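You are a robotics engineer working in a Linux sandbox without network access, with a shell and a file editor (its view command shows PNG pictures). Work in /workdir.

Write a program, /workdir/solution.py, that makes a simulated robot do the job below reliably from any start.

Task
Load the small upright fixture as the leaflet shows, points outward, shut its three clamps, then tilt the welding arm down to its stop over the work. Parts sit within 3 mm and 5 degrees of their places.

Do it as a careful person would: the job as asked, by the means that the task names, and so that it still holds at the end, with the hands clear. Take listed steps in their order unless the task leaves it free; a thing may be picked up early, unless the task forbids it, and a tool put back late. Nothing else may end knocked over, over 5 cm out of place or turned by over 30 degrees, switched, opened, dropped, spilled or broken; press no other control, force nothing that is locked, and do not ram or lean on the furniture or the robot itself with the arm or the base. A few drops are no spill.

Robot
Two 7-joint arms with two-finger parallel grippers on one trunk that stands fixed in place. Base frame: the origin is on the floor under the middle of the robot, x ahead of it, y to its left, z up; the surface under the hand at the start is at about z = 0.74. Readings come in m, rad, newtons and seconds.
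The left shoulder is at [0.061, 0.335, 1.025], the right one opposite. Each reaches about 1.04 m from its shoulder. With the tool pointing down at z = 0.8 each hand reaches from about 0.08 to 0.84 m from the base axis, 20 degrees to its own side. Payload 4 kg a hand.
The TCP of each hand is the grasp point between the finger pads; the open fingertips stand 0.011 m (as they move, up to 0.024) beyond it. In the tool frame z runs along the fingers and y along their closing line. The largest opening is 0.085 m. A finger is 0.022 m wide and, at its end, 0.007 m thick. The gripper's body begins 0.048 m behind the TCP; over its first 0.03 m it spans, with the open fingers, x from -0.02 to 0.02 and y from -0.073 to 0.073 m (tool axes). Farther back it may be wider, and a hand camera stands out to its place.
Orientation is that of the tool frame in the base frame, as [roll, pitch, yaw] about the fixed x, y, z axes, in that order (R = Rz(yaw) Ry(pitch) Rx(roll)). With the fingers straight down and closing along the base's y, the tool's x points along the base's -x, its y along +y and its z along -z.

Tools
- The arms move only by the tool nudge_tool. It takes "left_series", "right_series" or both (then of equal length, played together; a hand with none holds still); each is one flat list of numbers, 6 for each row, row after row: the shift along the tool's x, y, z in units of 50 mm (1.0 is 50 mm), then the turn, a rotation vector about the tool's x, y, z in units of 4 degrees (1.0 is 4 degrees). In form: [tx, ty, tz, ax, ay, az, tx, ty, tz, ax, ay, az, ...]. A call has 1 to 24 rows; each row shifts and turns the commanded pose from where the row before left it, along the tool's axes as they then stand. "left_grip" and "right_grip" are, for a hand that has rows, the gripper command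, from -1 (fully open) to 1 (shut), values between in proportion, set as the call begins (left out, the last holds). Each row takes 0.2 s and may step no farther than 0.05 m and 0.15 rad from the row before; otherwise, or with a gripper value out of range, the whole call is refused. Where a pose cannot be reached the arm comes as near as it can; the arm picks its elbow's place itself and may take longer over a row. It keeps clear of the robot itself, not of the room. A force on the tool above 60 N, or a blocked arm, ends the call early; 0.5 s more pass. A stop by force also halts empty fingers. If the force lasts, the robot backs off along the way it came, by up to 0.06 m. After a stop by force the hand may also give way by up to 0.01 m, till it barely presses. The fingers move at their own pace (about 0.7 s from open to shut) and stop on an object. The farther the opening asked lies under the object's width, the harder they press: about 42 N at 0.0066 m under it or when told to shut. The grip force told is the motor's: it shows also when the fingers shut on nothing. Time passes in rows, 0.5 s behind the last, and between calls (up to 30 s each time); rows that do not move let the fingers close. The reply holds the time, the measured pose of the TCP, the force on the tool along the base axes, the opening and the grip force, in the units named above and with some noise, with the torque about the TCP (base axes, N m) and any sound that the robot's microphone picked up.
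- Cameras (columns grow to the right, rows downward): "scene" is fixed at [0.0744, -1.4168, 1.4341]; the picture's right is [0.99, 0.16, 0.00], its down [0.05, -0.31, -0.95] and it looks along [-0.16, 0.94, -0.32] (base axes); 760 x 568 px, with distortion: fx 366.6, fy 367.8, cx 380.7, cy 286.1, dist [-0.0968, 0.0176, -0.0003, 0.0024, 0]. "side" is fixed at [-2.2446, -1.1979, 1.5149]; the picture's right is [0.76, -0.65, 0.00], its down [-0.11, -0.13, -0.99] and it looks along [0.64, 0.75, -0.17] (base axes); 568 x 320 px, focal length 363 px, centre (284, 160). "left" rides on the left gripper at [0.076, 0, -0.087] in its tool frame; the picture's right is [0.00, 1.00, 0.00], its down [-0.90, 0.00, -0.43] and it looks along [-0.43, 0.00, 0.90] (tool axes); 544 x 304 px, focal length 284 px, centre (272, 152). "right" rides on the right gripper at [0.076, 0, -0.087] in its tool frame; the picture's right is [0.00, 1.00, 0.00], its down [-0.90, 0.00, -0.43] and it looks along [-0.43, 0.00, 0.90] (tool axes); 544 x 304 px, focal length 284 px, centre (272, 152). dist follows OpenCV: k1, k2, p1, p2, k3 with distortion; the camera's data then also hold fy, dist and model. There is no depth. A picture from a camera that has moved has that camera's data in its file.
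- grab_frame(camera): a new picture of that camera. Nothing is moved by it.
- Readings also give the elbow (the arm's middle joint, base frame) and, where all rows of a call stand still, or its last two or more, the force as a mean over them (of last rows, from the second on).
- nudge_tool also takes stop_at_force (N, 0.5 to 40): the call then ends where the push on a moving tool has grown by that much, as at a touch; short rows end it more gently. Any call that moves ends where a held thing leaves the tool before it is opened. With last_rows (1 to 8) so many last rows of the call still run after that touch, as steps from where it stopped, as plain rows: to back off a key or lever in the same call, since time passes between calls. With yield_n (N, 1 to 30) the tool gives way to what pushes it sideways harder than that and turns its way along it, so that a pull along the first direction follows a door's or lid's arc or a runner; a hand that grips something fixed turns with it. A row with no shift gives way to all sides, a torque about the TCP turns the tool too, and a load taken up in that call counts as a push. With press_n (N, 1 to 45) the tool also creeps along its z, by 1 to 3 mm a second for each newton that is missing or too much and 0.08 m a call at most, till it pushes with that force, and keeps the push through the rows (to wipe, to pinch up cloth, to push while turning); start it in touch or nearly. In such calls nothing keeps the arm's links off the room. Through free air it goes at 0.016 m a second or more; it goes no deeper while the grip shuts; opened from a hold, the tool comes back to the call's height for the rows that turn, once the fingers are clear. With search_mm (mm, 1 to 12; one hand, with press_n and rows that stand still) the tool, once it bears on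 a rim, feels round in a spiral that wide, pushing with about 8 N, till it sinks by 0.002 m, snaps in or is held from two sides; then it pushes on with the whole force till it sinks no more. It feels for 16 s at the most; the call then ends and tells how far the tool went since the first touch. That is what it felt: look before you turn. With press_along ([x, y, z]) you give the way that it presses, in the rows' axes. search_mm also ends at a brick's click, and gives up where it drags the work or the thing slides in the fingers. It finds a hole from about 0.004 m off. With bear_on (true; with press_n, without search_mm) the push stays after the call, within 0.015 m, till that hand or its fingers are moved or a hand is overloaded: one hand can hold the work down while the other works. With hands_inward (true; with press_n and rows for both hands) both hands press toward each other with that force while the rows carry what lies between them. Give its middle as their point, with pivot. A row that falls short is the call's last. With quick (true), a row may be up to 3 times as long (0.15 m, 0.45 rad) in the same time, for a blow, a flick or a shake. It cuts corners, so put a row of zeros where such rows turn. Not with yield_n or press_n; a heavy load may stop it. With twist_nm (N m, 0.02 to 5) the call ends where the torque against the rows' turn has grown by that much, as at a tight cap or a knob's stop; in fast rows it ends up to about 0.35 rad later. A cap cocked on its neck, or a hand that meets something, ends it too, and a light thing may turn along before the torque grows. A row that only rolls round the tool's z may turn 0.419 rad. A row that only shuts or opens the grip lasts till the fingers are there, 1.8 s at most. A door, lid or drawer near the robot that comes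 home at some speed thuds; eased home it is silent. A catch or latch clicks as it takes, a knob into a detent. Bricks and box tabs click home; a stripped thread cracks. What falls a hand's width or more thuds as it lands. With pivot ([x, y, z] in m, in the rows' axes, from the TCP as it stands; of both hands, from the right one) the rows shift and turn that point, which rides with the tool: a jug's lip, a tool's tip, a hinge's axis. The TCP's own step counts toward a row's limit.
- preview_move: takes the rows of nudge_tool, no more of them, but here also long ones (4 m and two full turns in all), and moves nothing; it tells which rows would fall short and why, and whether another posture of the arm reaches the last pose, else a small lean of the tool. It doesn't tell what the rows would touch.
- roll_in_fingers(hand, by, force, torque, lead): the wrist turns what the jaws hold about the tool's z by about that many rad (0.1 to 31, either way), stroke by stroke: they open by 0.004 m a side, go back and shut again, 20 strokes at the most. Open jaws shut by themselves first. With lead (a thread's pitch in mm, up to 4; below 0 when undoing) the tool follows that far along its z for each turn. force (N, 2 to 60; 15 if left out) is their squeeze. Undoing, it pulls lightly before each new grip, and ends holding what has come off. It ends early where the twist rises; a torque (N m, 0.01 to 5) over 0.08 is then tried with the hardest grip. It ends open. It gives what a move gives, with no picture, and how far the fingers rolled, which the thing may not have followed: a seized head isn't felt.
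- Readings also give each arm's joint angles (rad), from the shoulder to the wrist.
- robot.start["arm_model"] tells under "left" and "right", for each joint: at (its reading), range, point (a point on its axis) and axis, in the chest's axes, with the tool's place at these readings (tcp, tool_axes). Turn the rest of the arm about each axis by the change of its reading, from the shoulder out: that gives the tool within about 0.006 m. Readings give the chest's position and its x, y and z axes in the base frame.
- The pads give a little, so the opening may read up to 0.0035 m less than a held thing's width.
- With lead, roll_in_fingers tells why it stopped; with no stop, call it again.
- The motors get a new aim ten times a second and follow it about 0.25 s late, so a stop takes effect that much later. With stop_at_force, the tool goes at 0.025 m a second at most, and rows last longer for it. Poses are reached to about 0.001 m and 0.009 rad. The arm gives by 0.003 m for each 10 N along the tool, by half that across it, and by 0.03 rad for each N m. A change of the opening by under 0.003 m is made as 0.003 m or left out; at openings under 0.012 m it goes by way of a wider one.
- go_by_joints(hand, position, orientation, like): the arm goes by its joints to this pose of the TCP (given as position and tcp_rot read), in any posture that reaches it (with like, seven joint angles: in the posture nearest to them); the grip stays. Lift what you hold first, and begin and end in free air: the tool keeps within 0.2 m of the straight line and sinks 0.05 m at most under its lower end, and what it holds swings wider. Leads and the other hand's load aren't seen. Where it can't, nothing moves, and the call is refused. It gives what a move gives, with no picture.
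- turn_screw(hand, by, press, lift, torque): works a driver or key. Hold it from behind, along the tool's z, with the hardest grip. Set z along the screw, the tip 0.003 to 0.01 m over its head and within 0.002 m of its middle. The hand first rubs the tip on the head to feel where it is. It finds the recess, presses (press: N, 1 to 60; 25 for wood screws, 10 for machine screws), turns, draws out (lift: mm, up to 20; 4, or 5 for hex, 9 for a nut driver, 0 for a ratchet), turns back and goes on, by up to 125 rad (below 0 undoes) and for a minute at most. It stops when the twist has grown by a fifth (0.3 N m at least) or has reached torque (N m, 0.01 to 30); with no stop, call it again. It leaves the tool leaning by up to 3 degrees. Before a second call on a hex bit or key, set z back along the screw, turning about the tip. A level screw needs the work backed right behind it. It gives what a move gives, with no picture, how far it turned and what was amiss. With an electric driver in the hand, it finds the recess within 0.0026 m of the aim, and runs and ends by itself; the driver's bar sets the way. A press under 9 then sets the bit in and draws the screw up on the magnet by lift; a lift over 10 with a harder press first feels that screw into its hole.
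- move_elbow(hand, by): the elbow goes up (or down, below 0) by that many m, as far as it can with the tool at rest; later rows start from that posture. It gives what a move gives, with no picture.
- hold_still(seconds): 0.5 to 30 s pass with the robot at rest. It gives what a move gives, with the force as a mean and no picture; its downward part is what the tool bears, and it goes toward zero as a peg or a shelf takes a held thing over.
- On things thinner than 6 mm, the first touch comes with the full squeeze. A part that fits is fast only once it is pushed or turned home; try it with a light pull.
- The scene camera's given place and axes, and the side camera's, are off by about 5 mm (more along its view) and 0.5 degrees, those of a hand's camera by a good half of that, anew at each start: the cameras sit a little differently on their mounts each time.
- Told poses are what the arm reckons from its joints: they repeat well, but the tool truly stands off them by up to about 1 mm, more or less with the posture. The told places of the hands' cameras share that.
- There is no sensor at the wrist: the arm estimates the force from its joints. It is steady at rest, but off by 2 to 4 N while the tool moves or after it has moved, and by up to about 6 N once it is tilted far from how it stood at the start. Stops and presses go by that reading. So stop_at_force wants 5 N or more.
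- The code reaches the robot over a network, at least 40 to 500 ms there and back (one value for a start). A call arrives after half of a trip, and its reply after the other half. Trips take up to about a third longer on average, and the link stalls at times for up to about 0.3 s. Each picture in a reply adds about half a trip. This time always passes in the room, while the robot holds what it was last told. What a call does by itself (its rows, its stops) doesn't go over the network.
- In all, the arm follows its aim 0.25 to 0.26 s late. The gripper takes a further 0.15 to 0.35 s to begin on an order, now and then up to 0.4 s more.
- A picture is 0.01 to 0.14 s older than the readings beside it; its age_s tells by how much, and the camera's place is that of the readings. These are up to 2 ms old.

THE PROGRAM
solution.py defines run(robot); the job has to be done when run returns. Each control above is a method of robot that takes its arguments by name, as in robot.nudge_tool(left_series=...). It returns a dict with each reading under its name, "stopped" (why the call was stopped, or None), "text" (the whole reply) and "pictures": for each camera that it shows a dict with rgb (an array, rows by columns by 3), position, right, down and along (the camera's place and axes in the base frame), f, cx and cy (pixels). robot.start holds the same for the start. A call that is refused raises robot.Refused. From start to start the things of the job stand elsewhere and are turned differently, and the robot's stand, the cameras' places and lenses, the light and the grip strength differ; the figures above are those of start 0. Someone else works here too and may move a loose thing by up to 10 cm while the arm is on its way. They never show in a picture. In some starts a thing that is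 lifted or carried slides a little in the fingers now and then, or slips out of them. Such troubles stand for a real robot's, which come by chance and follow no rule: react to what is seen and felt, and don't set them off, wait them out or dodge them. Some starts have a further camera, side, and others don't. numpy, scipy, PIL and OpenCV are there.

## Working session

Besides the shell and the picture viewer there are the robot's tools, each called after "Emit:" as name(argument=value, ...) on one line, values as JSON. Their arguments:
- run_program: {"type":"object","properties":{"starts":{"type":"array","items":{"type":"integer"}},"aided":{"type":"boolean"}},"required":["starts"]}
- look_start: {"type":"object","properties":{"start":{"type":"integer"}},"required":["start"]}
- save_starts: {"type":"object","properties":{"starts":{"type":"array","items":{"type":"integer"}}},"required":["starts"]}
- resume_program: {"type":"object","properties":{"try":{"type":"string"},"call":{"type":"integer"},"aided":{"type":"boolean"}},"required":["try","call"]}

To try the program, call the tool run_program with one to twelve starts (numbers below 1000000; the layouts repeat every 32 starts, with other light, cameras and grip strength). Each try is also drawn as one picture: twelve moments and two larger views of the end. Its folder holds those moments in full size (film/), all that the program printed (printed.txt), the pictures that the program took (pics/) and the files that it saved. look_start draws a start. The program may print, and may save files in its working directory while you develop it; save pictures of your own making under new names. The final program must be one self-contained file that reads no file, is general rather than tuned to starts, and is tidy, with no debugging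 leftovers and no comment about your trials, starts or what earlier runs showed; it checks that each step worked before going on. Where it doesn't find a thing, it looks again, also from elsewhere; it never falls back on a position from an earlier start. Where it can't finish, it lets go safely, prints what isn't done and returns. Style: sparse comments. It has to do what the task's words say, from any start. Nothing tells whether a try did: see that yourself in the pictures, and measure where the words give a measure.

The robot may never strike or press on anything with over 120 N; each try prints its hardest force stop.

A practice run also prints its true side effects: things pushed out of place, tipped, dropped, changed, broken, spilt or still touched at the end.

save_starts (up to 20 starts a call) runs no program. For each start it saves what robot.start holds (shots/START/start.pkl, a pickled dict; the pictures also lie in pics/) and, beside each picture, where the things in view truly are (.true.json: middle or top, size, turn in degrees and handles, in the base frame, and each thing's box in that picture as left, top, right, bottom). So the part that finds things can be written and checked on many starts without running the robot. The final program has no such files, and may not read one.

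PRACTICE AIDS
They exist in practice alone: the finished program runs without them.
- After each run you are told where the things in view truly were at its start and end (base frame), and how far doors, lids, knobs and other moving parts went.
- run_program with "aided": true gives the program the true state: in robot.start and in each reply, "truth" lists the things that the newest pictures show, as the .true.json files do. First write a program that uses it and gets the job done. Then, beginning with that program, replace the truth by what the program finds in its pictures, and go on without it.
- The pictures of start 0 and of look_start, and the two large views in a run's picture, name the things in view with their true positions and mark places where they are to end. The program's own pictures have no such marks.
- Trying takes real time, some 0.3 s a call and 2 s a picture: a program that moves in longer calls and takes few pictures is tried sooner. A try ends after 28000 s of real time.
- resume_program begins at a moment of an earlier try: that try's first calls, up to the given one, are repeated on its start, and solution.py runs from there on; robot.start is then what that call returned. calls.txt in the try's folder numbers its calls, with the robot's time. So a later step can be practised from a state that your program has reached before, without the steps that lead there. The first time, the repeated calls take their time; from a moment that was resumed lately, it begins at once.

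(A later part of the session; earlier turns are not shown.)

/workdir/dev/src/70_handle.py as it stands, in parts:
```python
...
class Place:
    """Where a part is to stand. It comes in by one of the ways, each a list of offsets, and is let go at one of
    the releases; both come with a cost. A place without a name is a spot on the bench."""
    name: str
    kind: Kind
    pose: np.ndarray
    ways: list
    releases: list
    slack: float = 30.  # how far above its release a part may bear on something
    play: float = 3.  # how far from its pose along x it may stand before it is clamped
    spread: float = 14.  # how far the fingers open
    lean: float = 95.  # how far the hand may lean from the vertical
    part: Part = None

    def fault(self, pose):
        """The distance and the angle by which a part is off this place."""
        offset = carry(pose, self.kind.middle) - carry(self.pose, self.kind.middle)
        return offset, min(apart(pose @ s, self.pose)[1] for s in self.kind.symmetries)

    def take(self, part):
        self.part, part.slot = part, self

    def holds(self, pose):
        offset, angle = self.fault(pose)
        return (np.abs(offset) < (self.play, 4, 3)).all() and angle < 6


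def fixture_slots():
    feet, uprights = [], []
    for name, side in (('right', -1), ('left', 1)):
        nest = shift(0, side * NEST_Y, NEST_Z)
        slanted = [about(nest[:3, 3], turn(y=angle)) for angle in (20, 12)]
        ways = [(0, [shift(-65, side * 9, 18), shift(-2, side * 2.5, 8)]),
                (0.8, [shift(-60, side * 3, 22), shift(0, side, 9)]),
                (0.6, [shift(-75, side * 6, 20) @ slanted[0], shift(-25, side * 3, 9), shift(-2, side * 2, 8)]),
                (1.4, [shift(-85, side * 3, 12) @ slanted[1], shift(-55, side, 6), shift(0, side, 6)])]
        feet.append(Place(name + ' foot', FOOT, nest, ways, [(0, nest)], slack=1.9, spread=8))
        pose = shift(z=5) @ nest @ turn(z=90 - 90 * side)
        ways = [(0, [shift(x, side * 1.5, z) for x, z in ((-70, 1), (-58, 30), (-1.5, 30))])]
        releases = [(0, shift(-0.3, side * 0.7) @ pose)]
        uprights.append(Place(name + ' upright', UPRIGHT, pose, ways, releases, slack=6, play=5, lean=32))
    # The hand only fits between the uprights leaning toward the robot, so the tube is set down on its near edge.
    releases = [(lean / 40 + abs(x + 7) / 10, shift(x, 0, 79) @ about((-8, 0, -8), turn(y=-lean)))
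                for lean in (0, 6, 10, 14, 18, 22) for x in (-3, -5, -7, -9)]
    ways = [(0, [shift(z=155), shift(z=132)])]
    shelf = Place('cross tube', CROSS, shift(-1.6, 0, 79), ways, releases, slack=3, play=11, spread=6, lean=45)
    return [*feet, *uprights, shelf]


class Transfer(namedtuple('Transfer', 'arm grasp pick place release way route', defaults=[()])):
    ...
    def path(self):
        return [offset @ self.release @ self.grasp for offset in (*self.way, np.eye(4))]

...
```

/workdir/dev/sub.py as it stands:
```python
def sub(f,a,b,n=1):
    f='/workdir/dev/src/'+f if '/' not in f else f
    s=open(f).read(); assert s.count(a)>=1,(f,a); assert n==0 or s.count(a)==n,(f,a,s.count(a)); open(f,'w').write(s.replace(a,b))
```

```bash
cd /workdir; cat dev/src/30_arm.py dev/src/20_model.py dev/src/25_parts.py; cat dev/tdrop.py
```

```text
# ---------------------------------------------------------------- the arms

STAND = np.array([box(-45, 45, -45, 45, 740, 1700), box(-160, 150, -450, 450, 640, 745)]
                 + both([box(10, 110, 285, 385, 740, 1000)]))
TRUNK = np.array([*STAND, *both([shift(61, 335) @ turn(z=a) @ box(-62, 62, -26, 26, 960, 1130)
                                 for a in (0, 45, 90, 135)])])


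class Chain:
    """An arm's kinematics in the robot's base frame; joint angles are in rad."""

    def __init__(self, start, name):
        model, chest = start['arm_model'][name], np.array(start['chest position'])
        self.home, self.range = np.array(model['at']), np.array(model['range'])
        self.points, self.axes = (np.array(model['point']) + chest) * 1000, unit(np.array(model['axis']))
        self.tool = frame(Rotation.from_matrix(np.transpose(model['tool_axes'])).as_matrix(),
                          (model['tcp'] + chest) * 1000)
        self.skew = np.array([np.cross(np.eye(3), axis) for axis in self.axes])
        self.straight, points, axes = (a[0] for a in self.forward(np.zeros((1, 7))))
        self.signs = np.sign(np.where(np.arange(7) % 2, axes[:, 1], axes[:, 2]))
        self.shoulder = points[1]
        self.lengths = np.diff(np.r_[points[1::2, 2], self.straight[2, 3]])

    def forward(self, q):
        """Tool poses, joint points and joint axes for rows of joint angles."""
        d = (q - self.home)[..., None, None]
        links = np.tile(np.eye(4), q.shape + (1, 1))
        links[..., :3, :3] += np.sin(d) * self.skew + (1 - np.cos(d)) * (self.skew @ self.skew)
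        links[..., :3, 3] = self.points - (links[..., :3, :3] @ self.points[..., None])[..., 0]
        for k in range(1, 7):
            links[:, k] = links[:, k - 1] @ links[:, k]
        points = (links[..., :3, :3] @ self.points[..., None])[..., 0] + links[..., :3, 3]
        return links[:, 6] @ self.tool, points, (links[..., :3, :3] @ self.axes[..., None])[..., 0]

    def follow(self, q, poses):
        """Joint paths of least motion from each posture in q through the poses, and their worst misses."""
        paths, worst = [], np.zeros(len(q))
        for pose in poses:
            for _ in range(3):
                tool, points, axes = self.forward(q)
                jacobian = np.concatenate([np.cross(axes, tool[:, None, :3, 3] - points) / 1000, axes], 2)
                spin = np.cross(tool[:, :3, :3], pose[:3, :3], axisa=1, axisb=0).sum(1) / 2
                miss = np.c_[(pose[:3, 3] - tool[:, :3, 3]) / 1000, spin]
                square = jacobian.transpose(0, 2, 1) @ jacobian + 1e-5 * np.eye(6)
                q = q + (jacobian @ np.linalg.solve(square, miss[..., None]))[..., 0]
            paths.append(q)
            worst = np.maximum(worst, norm(miss, axis=1))
        return np.stack(paths, 1), worst

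    def span(self, poses):
        """Distances from the shoulder to the wrist."""
        return norm(poses[..., :3, 3] - self.lengths[2] * poses[..., :3, 2] - self.shoulder, axis=-1)

    def postures(self, pose):
        """Postures with the elbow up that come close to a pose."""
        def euler(m):
            a, b = np.arctan2(m[1, 2], m[0, 2]), np.arccos(np.clip(m[2, 2], -1, 1))
            c = np.arctan2(m[2, 1], -m[2, 0])
            return (a, b, c), (a + np.pi, -b, c + np.pi)

        upper, fore, hand = self.lengths
        wrist = pose[:3, 3] - hand * pose[:3, 2] - self.shoulder
        span, way = min(norm(wrist), upper + fore - 1), unit(wrist)
        bend = np.arccos(np.clip((span ** 2 - upper ** 2 - fore ** 2) / (2 * upper * fore), -1, 1))
        lift = np.arctan2(fore * np.sin(bend), upper + fore * np.cos(bend))
        up, found = unit((0, 0, 1) - way * way[2]), []
        for swivel in np.radians(np.arange(-72, 73, 18)):
            z = np.cos(lift) * way + np.sin(lift) * (np.cos(swivel) * up + np.sin(swivel) * np.cross(way, up))
            x = unit(way - z * (way @ z))
            axes = np.c_[x, np.cross(z, x), z]
            rest = (axes @ turn(y=np.degrees(bend))[:3, :3]).T @ pose[:3, :3] @ self.straight[:3, :3].T
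            found += [np.r_[a, bend, b] * self.signs for a in euler(axes) for b in euler(rest)]
        q = (np.array(found) + np.pi) % (2 * np.pi) - np.pi
        return q[self.margin(q) > 0.04]

    def margin(self, q):
        return np.minimum(q - self.range[:, 0], self.range[:, 1] - q).min(-1)


class Arm:
    """One arm with its gripper and camera. 'told' poses are in the robot's frame, 'base' maps them to the world."""

    def __init__(self, robot, name, readings):
        self.robot, self.name, self.readings = robot, name, readings
        self.side = 1 if name == 'left' else -1
        self.chain = Chain(robot.start, name)
        self.base = self.mean_base = shift(-500, 0, -740)
        self.aim = self.told
        self.mount = inv(self.told) @ camera_pose(robot.start['pictures'][name])
        self.lens, self.wood = np.eye(4), None
        self.calibrated = self.parked = False
        self.load = self.hold = self.down = None
        self.refused = []

    def read(self, key):
        return np.array(self.readings[f'{self.name}_{key}'], float)

    @property
    def told(self):
        return frame(Rotation.from_euler('xyz', self.read('tcp_rot')).as_matrix(), self.read('position') * 1000)

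    @property
    def tool(self):
        return self.base @ self.told

    @property
    def joints(self):
        return self.read('joint angles')

    @property
    def width(self):
        return float(self.read('opening') * 1000)

    @property
    def force(self):
        return self.base[:3, :3] @ self.read('wrist_force')

    @property
    def slipped(self):
        return self.load is not None and self.width < self.load.kind.width - 4.5

    @property
    def dangling(self):
        return self.load is not None and dangles(self.load.kind, self.hold)

    def boxes(self):
        hand = hand_boxes(round(self.width))
        return hand if self.load is None else np.concatenate([hand, self.hold @ self.load.kind.boxes])

    def links(self, q):
        """Tool poses and the boxes of upper arm and forearm, in the world."""
        tools, points, _ = self.chain.forward(q)
        shoulder, elbow, wrist = points[:, 1], points[:, 3], points[:, 5]
        links = np.stack([rod(shoulder + 0.3 * (elbow - shoulder), elbow + 45 * unit(elbow - shoulder), 50),
                          rod(elbow, wrist + 45 * unit(wrist - elbow), 48)], 1)
        return self.base @ tools, self.base @ links

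    def call(self, control, **arguments):
        try:
            reply = getattr(self.robot, control)(**arguments)
        except self.robot.Refused as refusal:
            raise NoWay(f'{control} was refused: {refusal}')
        self.readings.update(reply)
        if self.load is not None:
            self.load.pose = self.tool @ self.hold
        log_call(self, control, arguments, reply)  # DEV
        return reply

    def play(self, poses, **options):
        """Sends told poses as rows; returns why the motion ended early, if it did."""
        for first in range(0, len(poses), 24):
            path = [self.aim, *poses[first:first + 24]]
            rows = [change(a, b) / (50, 50, 50, 4, 4, 4) for a, b in zip(path, path[1:])]
            reply = self.call('nudge_tool', **{self.name + '_series': np.ravel(rows).tolist()}, **options)
            distance, angle = apart(path[-1], self.told)
            trouble = reply['stopped'] or ('out of reach' if 'out of reach' in reply['text'] or distance > 20 else None)
            astray = (distance > 2.5 or angle > 1.2) and norm(self.force) < 7
            self.aim = self.told if trouble or astray else path[-1]
            if trouble or self.slipped:
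                return trouble
        return None

    def move(self, path, step=30., touch=None, trim=False):
        """Moves through world poses. touch: force that ends it; trim: makes up for the present tracking error."""
        self.parked = False
        to_told = (self.aim @ inv(self.told) if trim else np.eye(4)) @ inv(self.base)
        stops, poses = [self.aim, *(to_told @ pose for pose in path)], [self.aim]
        for a, b, c in zip(stops, stops[1:], stops[2:] + stops[-1:]):
            poses += list(dense([a, b], step, min(7, 1 + step / 4))[1:])
            if touch is None and unit(change(a, b)) @ unit(change(b, c)) < 0.85:
                poses.append(b)
        return self.play(poses[1:], **({} if touch is None else {'stop_at_force': touch}))

    def go(self, path, **options):
        trouble = self.move(path, **options)
        self.mind_load()
        if trouble:
            raise Setback(trouble)

    def mind_load(self):
        if self.slipped:
            part, self.load = self.load, None
            raise Lost(part, 'slipped out')

    def swing(self, q):
        """Goes by the joints to a posture; tells whether the arm is now in it."""
        self.parked = False
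        pose = self.chain.forward(q[None])[0][0]
        try:
            reply = self.call('go_by_joints', hand=self.name, position=(pose[:3, 3] / 1000).tolist(), like=q.tolist(),
                              orientation=roll_pitch_yaw(pose))
        except NoWay as refusal:
            log('REFUSED', refusal, self.joints, q, pp(self.base @ pose @ inv(DOWN)))  # DEV
            self.refused.append(q)
            return False
        self.aim = pose if apart(pose, self.told)[0] < 5 else self.told
        if reply['stopped']:
            raise Setback(reply['stopped'])
        log('   swung', q, np.abs(self.joints - q).max().round(2))  # DEV
        return np.abs(self.joints - q).max() < 0.3

    def grip(self, width):
        command = float(np.clip(1 - 2 * width / OPEN, -1, 1))
        self.call('nudge_tool', **{self.name + '_series': [0.] * 30, self.name + '_grip': command})

    def rest(self):
        self.call('hold_still', seconds=0.5)


def camera_pose(picture):
    axes = np.c_[picture['right'], picture['down'], picture['along']]
    return frame(Rotation.from_matrix(axes).as_matrix(), np.array(picture['position']) * 1000)
# ---------------------------------------------------------------- the hand

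DOWN = turn(y=180)
OPEN, CLEAR = 85., 22.
PADS = np.array([0., 0, 13])


def backed(tool, distance):
    return tool @ shift(z=-distance)


def tip(width):
    """How far the fingertips stand beyond the TCP at an opening."""
    return 23.9 - 0.93 * (56.94 - np.sqrt(57.15 ** 2 - (width / 2 - 4.9) ** 2))


@lru_cache(None)
def hand_boxes(width):
    t, h, k = tip(width), width / 2, width / OPEN
    finger = [box(-11, 11, h, h + 7.5, t - 38, t), box(-11, 11, h, h + 14, t - 38, t - 6),
              box(-14, 14, h, h + 22, t - 55, t - 38), rod((0, h + 8, t - 45), (0, 13, -80), 20, 6),
              rod((0, h + 17 + 6 * k, t - 48), (0, 55 + 11 * k, -66 - 20 * k), 14, 8)]
    body = [box(-20, 20, -44, 44, -100, -48), box(-52, -30, -19, 19, -117, -80),
            box(35, 66, -6, 6, -122, -98), rod((73.1, 0, -86), (84.8, 0, -106.8), 13.5, 15),
            box(35, 73, -46, 46, -160, -134), box(-25, 25, -55, 55, -195, -155)]
    wrist = [turn(z=a) @ box(-41, 41, -17, 17, -300, -92) for a in (0, 45, 90, 135)]
    return np.array(finger + [turn(z=180) @ b for b in finger] + body + wrist)


PAD_OUTLINES = ([(11, 44.25, -25.9), (11, 49.5, -25.9), (11, 49.5, 8.3), (11, 44.25, 8.3), (11, 44.25, -25.9)],
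                [(9.3, 42.5, 10.8), (-10.5, 42.5, 10.8), (-10.5, 42.5, -20)])
PAD_EDGES = np.concatenate([line_edges(np.multiply(corners, (1, side, 1)), (1, 0, -1))
                            for side in (1, -1) for corners in PAD_OUTLINES])


# ---------------------------------------------------------------- the fixture

MIRROR = np.diag([1., -1, 1, 1])
NEST_Y, NEST_Z = 75.2, 29.8


def both(boxes):
    return list(boxes) + [MIRROR @ b for b in boxes]


BARS = both([shift(y=NEST_Y) @ turn(z=a) @ box(26.2, 32.2, -18, 18, NEST_Z, 33.2) for a in (0, 90, 180, 270)])
STOPS = both([box(9, 18.9, 57.3, 62.35, 124.5, 178.8)]) + [box(8.4, 18.3, -27.9, 27.9, 69, 84.5)]
PLATES = both([box(-32, 32, NEST_Y - 32, NEST_Y + 32, 25, NEST_Z), box(13.6, 19, 57.4, 167.7, 124.5, 178.4),
               box(19.9, 40.7, 125.2, 145.05, 6.7, 178.3)]) + [
    box(-39.7, 54.9, -169.9, 169.9, 0, 6.7), box(-89.6, 19, -27.5, 27.5, 64, 69),
    box(56, 155.3, -30.1, 54.8, 0, 5.9)]
FITTINGS = both([box(-8, 14, 114, 158, 143, 161), box(10, 14, 114, 130, 136, 168), box(-4, 6, 99, 114, 147, 157),
                 box(-12, 12, NEST_Y - 12, NEST_Y + 12, 6.7, 25)]) + [
    box(-84, -41, -9, 9, 69, 92), box(-56, -41, -16, 16, 69, 73), box(-41, -23.5, -5, 5, 77, 87),
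    box(-46, -20, -12, 12, 6.7, 64), box(105, 145, -14, 44, 5.9, 102)]
FIXTURE = np.array(BARS + STOPS + PLATES + FITTINGS)
FIXTURE_EDGES = box_edges(BARS + STOPS + PLATES)
BENCH = box(-900, 900, -1200, 1200, -100, 0)
BENCH_TOP = (-159, 420, -303, 470)
BEYOND = box(-200, 250, 480, 900, 0, 100)
LEAFLETS = np.array([box(253, 600, -232, 232, 118, 136), rod((280, 0, 130), (466, 0, 409), 16, 224),
                     box(270, 900, 250, 1200, 0, 330), *both([box(253, 600, 208, 227, 0, 120)])])


def on_bench(points):
    return ((points[..., :2] > BENCH_TOP[::2]) & (points[..., :2] < BENCH_TOP[1::2])).all(-1)


def brink(points):
    """How far points lie from the bench's open edges."""
    return (points[..., :2] - BENCH_TOP[::2]).min(-1)


class Lever:
    """A handle that swings about the z axis of its hinge; its x axis points to the grip when it is open."""

    def __init__(self, name, colour, hinge, radius, travel, boxes):
        self.name, self.colour, self.hinge, self.radius, self.travel = name, colour, hinge, radius, travel
        self.shape, self.angle, self.home = np.array(boxes), 0., False

    def pose(self, angle):
        return self.hinge @ turn(z=angle)

    def grip(self, angle):
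        return carry(self.pose(angle), (self.radius, 0, 0))

    def boxes(self):
        return self.pose(self.angle) @ self.shape


def clamp_levers():
    shape = [box(0, 30, -4.5, 4.5, -3.5, 3.5), box(29, 61, -5, 5, -5, 5), box(35, 55, -7, 7, -7, 7)]
    left = shift(-3.5, 148.5, 152) @ turn(z=201.7) @ turn(x=180)
    right = shift(-3.5, -148.5, 152) @ turn(z=158.3)
    middle = shift(-73.5, 0, 87) @ turn(x=90) @ turn(z=67.6)
    return [Lever(name + ' clamp', 'red', hinge, 45, 98, shape)
            for name, hinge in (('left', left), ('right', right), ('middle', middle))]


def welding_arm():
    hinge = shift(125, 8, 85) @ turn(x=90) @ turn(z=90)
    shape = [box(116, 134, -1, 17, 85, 245), box(108, 142, -9, 25, 236, 270), box(114, 136, -3, 19, 268, 317),
             rod((112, -1, 242), (52, -51, 188), 11), rod((135, 15, 250), (172, 38, 272), 11),
             rod((172, 40, 272), (150, 42, 90), 12)]
    return Lever('welding arm', 'orange', hinge, 208, 50, inv(hinge) @ np.array(shape))
# ---------------------------------------------------------------- the parts

class Kind:
    """A part's shape, its symmetries, the ways it can rest on the bench and the ways to take hold of it.
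    ways_round are turns of it that look much alike."""

    def __init__(self, name, width, solids, boxes, symmetries, rests, grasps, edges=None, ways_round=(np.eye(4),)):
        self.name, self.width, self.solids = name, width, [np.array(s, float) for s in solids]
        self.edges = np.concatenate([edges_of(s) for s in solids]) if edges is None else edges
        self.points = np.concatenate(self.solids)
        self.middle = (self.points.min(0) + self.points.max(0)) / 2
        self.boxes, self.symmetries, self.rests, self.ways_round = np.array(boxes), symmetries, rests, ways_round
        self.shades = self.boxes[:len(solids) * (len(solids) > 1)]
        self.grasps = [(cost, pose @ shift(z=-tip(width))) for cost, pose in grasps]

    def every_grasp(self, more=()):
        """The costs and the poses of its grasps, and some more, under each of its symmetries."""
        costs, poses = zip(*[(cost, s @ pose) for s in self.symmetries for cost, pose in (*more, *self.grasps)])
        return np.array(costs), np.array(poses)


class Part:
    def __init__(self, kind, pose):
        self.kind, self.pose, self.slot, self.examined = kind, pose, None, False

    @property
    def middle(self):
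        return carry(self.pose, self.kind.middle)

    @property
    def mitre_down(self):
        """An upright that lies so shows two square ends from above."""
        return self.kind is UPRIGHT and self.pose[2, 1] > 0.7

    def boxes(self):
        return self.pose @ self.kind.boxes

    def outline(self):
        """Points that a good picture of it takes in."""
        return carry(self.pose, np.unique(self.kind.points.round(-1), axis=0) * 0.9 + 0.1 * self.kind.middle)

    def viewing_distance(self):
        return 170 + 0.6 * np.ptp(self.outline(), axis=0).max()


def ways_of(kind, pose):
    """The poses that look much like this one, but for those that stand on the point."""
    return [pose @ way for way in kind.ways_round if (pose @ way)[2, 2] > -0.5]


def nearby(part, reach):
    """The poses of a part that is pushed up to so far and turned a little."""
    offsets = np.arange(-reach, reach + 1, 2)
    places = part.middle * (1, 1, 0) + [(x, y, 0) for x in offsets for y in offsets]
    return strewn(shift(*-part.middle[:2]) @ part.pose, places, offsets[np.abs(offsets) < 9])


def propped(kind, place):
    """The poses of a part that lies about at a place with one side raised on something."""
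    ways, step, tilts = ((0, 22, 45, 67), 90, (11, 22, 33, 44)) if kind is FOOT else ((0,), 180, (5, 10, 15, 20))
    places, yaws = Grid(-16, 17, -16, 17, 4).level(0).reshape(-1, 3), np.add.outer(range(0, 360, step), (-6, 0, 6))
    poses = [turn(z=-way) @ turn(y=tilt) @ turn(z=way) @ rest for way in ways for tilt in tilts for rest in kind.rests]
    return place @ np.concatenate([strewn(shift(z=-carry(pose, kind.points)[:, 2].min()) @ pose, places, yaws.ravel())
                                   for pose in poses])


def strewn(pose, places, yaws):
    poses = np.tile([turn(z=yaw) @ pose for yaw in yaws], (len(places), 1, 1, 1))
    poses[..., :3, 3] += places[:, None]
    return poses.reshape(-1, 4, 4)


def square(half, z):
    return [(a * half, b * half, z) for a in (-1, 1) for b in (-1, 1)]


def tube(half, bore, low, high, slope, placed=np.eye(4)):
    """The corners and the edges of a square tube with rounded corners whose upper end is cut at a slope."""
    def at(x, y, upper):
        return carry(placed, (x, y, high + slope * y if upper else low))

    sides = [turn(z=a)[:2, :2] for a in (0, 90, 180, 270, 0)]
    solid = [at(*side @ (half, y * half), upper) for side in sides[:4] for y in (-0.81, 0.81) for upper in (0, 1)]
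    edges = [edges_of(solid)]
    edges[0][:, 4, 2] = np.where(norm(edges[0][:, 0] - edges[0][:, 1], axis=1) > 50, 1.2, 0.25)
    for side, y in itertools.product(sides[:4], (-0.85, 0.85)):
        border = [at(*side @ (half - 0.2, y * half), upper) for upper in (0, 1)]
        edges.append(line_edges(border, placed[:3, :2] @ side[:, 0], 1.2))
    for upper, normal in enumerate(((0, 0, -1), (0, -slope, 1))):
        edges.append(line_edges([at(*side @ (bore, bore), upper) for side in sides], placed[:3, :3] @ normal, 0.25))
    return solid, np.concatenate(edges)


def corner_rise(lean):
    """How far the middle of a leaning fingertip stands above its lowest corner."""
    return 11 * abs(np.sin(np.radians(lean)))


def foot_kind():
    grasps = [(max(-lean, 2.5 * lean) / 100 + 2 * (lean < -50),
               shift(lean / 8, 0, 6.8 + corner_rise(lean)) @ turn(y=-lean) @ DOWN)
              for lean in (-64, -56, -50, -45, -40, -32, -22, -11, 0, 11, 22)]
    return Kind('foot', 18.4, [square(25, 0) + square(25, 5), square(9.2, 5) + square(9.2, 18.7) + square(7, 22)],
                [box(-25, 25, -25, 25, 0, 5), box(-9.2, 9.2, -9.2, 9.2, 5, 22)],
                [turn(z=a) for a in (0, 90, 180, 270)], [np.eye(4)], grasps)


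def upright_kind():
    solid, edges = tube(12.5, 9.3, 0, 171.3, 1)
    grasps = [(abs(lean) / 60, turn(z=a) @ shift(lean / 8 - 6, 0, 138) @ turn(y=-lean) @ DOWN)
              for a in (0, 180) for lean in (0, 12, 24)]
    for a, lean, z, flip in itertools.product((0, 90, 180, 270), (50, 62, 75, 90, 108, 126),
                                              (55, 80, 105, 130, 146), (0, 180)):
        grasps.append((abs(z - 105) / 60 + abs(lean - 62) / 80 + flip / 600, turn(z=a)
                       @ shift(10 - corner_rise(90 - lean), 0, z) @ turn(y=-lean) @ DOWN @ turn(z=flip)))
    ways_round = [about((0, 0, 86), turn(x=b)) @ turn(z=a) for a in (0, 180, 90, 270) for b in (0, 180)]
    lying = [shift(-86, 0, 12.5) @ turn(y=90) @ way for way in ways_round]
    boxes = [box(-12.5, 12.5, y, 12.5, low, high) for y, low, high in ((-12.5, 0, 160), (-5, 160, 173), (4, 173, 185))]
    return Kind('upright', 25, [solid], boxes, [np.eye(4)], lying, grasps, edges, ways_round)


def cross_kind():
    solid, edges = tube(10, 7.7, -62, 62, 0, turn(x=90))
    grasps = [(abs(y) / 100 + abs(lean) / 60 + (z > -5) * 0.2,
               shift(0, y, z + corner_rise(lean)) @ turn(x=lean) @ turn(z=90) @ DOWN)
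              for y in (-50, -40, -32, -24, 0, 24, 36, 50) for lean in (-30, -22, -15, -8, 0, 8, 15, 22, 30)
              for z in (-7.5, -2)]
    return Kind('cross tube', 20, [solid], [box(-10, 10, -62, 62, -10, 10)],
                [turn(y=a) @ turn(z=b) for a in (0, 90, 180, 270) for b in (0, 180)],
                [shift(z=10) @ turn(z=90)], grasps, edges)


FOOT, UPRIGHT, CROSS = foot_kind(), upright_kind(), cross_kind()
NEEDED = {FOOT: 2, UPRIGHT: 2, CROSS: 1}


def dangles(kind, hold):
    """Whether it is an upright held by its top. That topples if it drops clear of the fingers."""
    return kind is UPRIGHT and hold[2, 2] < -0.8

_RND = [None]; _DROPS = [0]; _ON = [False]
_play = Arm.play
def _stress_play(self, poses, **options):
    if _RND[0] is None:
        _RND[0] = np.random.default_rng(int(self.robot.start['pictures']['left']['rgb'].sum()))
    if self.load is None or not _ON[0] or _DROPS[0] >= 7:
        return _play(self, poses, **options)
    rate = {FOOT: 1 / 90, UPRIGHT: 1 / 220, CROSS: 1 / 70}[self.load.kind]
    if self.load.kind is FOOT and self.tool[2, 3] < 80 and (self.base @ poses[-1])[2, 3] < 80: rate /= 2
    hits = np.flatnonzero(_RND[0].random(len(poses)) < rate)
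    if not len(hits):
        return _play(self, poses, **options)
    k = hits[0]
    if k and (trouble := _play(self, poses[:k], **options)): return trouble
    if self.slipped: return None
    _DROPS[0] += 1
    part = self.load
    path = [self.aim, *poses[k:k + 4]]
    rows = [change(a, b) / (50, 50, 50, 4, 4, 4) for a, b in zip(path, path[1:])] + [np.zeros(6)] * 2
    log('DROP', part.kind.name, pp(part.pose))
    self.call('nudge_tool', **{self.name + '_series': np.ravel(rows).tolist(), self.name + '_grip': 1 - 2 * (part.kind.width + 5) / OPEN})
    self.aim = self.told
    self.grip(0)
    return None
Arm.play = _stress_play
_drive = Cell.drive
def _stress_drive(self, arm, poses):
    _ON[0] = True
    try: return _drive(self, arm, poses)
    finally: _ON[0] = False
Cell.drive = _stress_drive
_to_do = Job.to_do
Job.to_do = lambda self: [s for s in _to_do(self) if s[0].startswith(('load', 'find', 'check the loaded'))]
```

```bash
cd /workdir; cp -r dev/src dev/src_v5; python - <<'E'
import sys; sys.path.insert(0,'dev')
from sub import sub
sub('70_handle.py',"""    play: float = 3.  # how far from its pose along x it may stand before it is clamped
""","""    play: float = 3.  # how far from its pose along x it may stand before it is clamped
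    skew: float = 6.  # how far it may seem turned from its pose
""")
sub('70_handle.py',"and angle < 6\n","and angle < self.skew\n")
sub('70_handle.py',"slack=6, play=5, lean=32","slack=6, play=5, skew=12, lean=32")
E
python dev/build.py final out=/tmp/final.py; python dev/lint.py /tmp/final.py; wc /tmp/final.py; python dev/build.py; cat dev/hook.py | head -80; cat dev/lg.sh
```

```text
/tmp/final.py 2297 lines
once: []
undefined: set()
attrs never read: set()
long: 0
  2297  14645 118823 /tmp/final.py
/workdir/solution.py 2407 lines
import pickle as _pickle, time as _time
np.set_printoptions(precision=2, suppress=True, linewidth=200, legacy='1.25')
_LOG = [None]
_SHOTS = []
_T0 = _time.process_time()
_N = [0]
def log(*a, **k):
    if _LOG[0] is None:
        _LOG[0] = open('log.txt', 'w')
    print(*a, **k, file=_LOG[0], flush=True)
def pp(T):
    return '%s %s' % (np.round(T[:3, 3], 1), np.round(np.degrees(roll_pitch_yaw(T)), 1))
def log_call(arm, control, arguments, reply):
    _N[0] += 1
    if reply.get('truth'): truth_base(reply['truth'])
    extra = [l for l in reply['text'].split('\n') if l.strip() and not l.startswith(('left_', 'right_', 'time', 'chest', 'left joints', 'right joints', 'truth'))]
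    a = {k: (len(v) // 6 if k.endswith('series') else v) for k, v in arguments.items() if k not in ('position', 'orientation', 'like')}
    if control == 'grab_frame':
        log('   #%d grab %s' % (_N[0], arm.name)); return
    log('   #%d t=%.0f cpu=%.0f %s %s -> %s w=%.1f F=%s' % (_N[0], reply.get('time', 0), _time.process_time() - _T0, control[:5], a, pp(arm.tool @ inv(DOWN)), arm.width, arm.force), (reply['stopped'] or '')[:90], load_err(arm), str(extra)[:300] if extra else '')
def keep_shot(cell, view):
    arm = view.arm
    _SHOTS.append(dict(hand=arm.name, pic=arm.readings['pictures'][arm.name], truth=arm.readings.get('truth'), tag=getattr(cell, 'tag', ''), call=_N[0],
        last={k: v for k, v in arm.readings.items() if k not in ('pictures', 'truth', 'arm_model')}, base=arm.mean_base, lens=arm.lens, wood=arm.wood,
        load=None if arm.load not in cell.parts else cell.parts.index(arm.load), hold=arm.hold, parts=[(p.kind.name, p.pose, p.slot is not None) for p in cell.parts],
        levers=[l.angle for l in (*cell.clamps, cell.welder)]))
    log('   shot', len(_SHOTS) - 1, getattr(cell, 'tag', ''))
def save_shots(robot):
    _pickle.dump((robot.start, _SHOTS), open('shots.pkl', 'wb'))
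def log_truth(cell, part):
    truth = cell.arms[0].readings.get('truth')
    if not truth: return ''
    e = truth_err(part, truth, truth_base(cell.robot.start['truth']))
    return 'ERR %s' % (None if e is None else np.round(e, 1))
def load_err(arm):
    truth = arm.readings.get('truth')
    if not truth or arm.load is None: return ''
    e = truth_err(arm.load, truth, truth_base(arm.robot.start['truth']))
    return 'LOAD %s' % (None if e is None else np.round(e, 1))
#!/bin/bash
# lg.sh folder : condensed log
grep -vE "hold_ |^   shot|^register|   cand|grab |go_by|^   #.*nudge|   trial|   route|   swung|   fits|   hemmed|^clutter|^calibrate|^part " $1/log.txt | sed -E 's/ +/ /g; s/\[ /[/g; s/ \]/]/g' | cut -c1-${2:-170}
```

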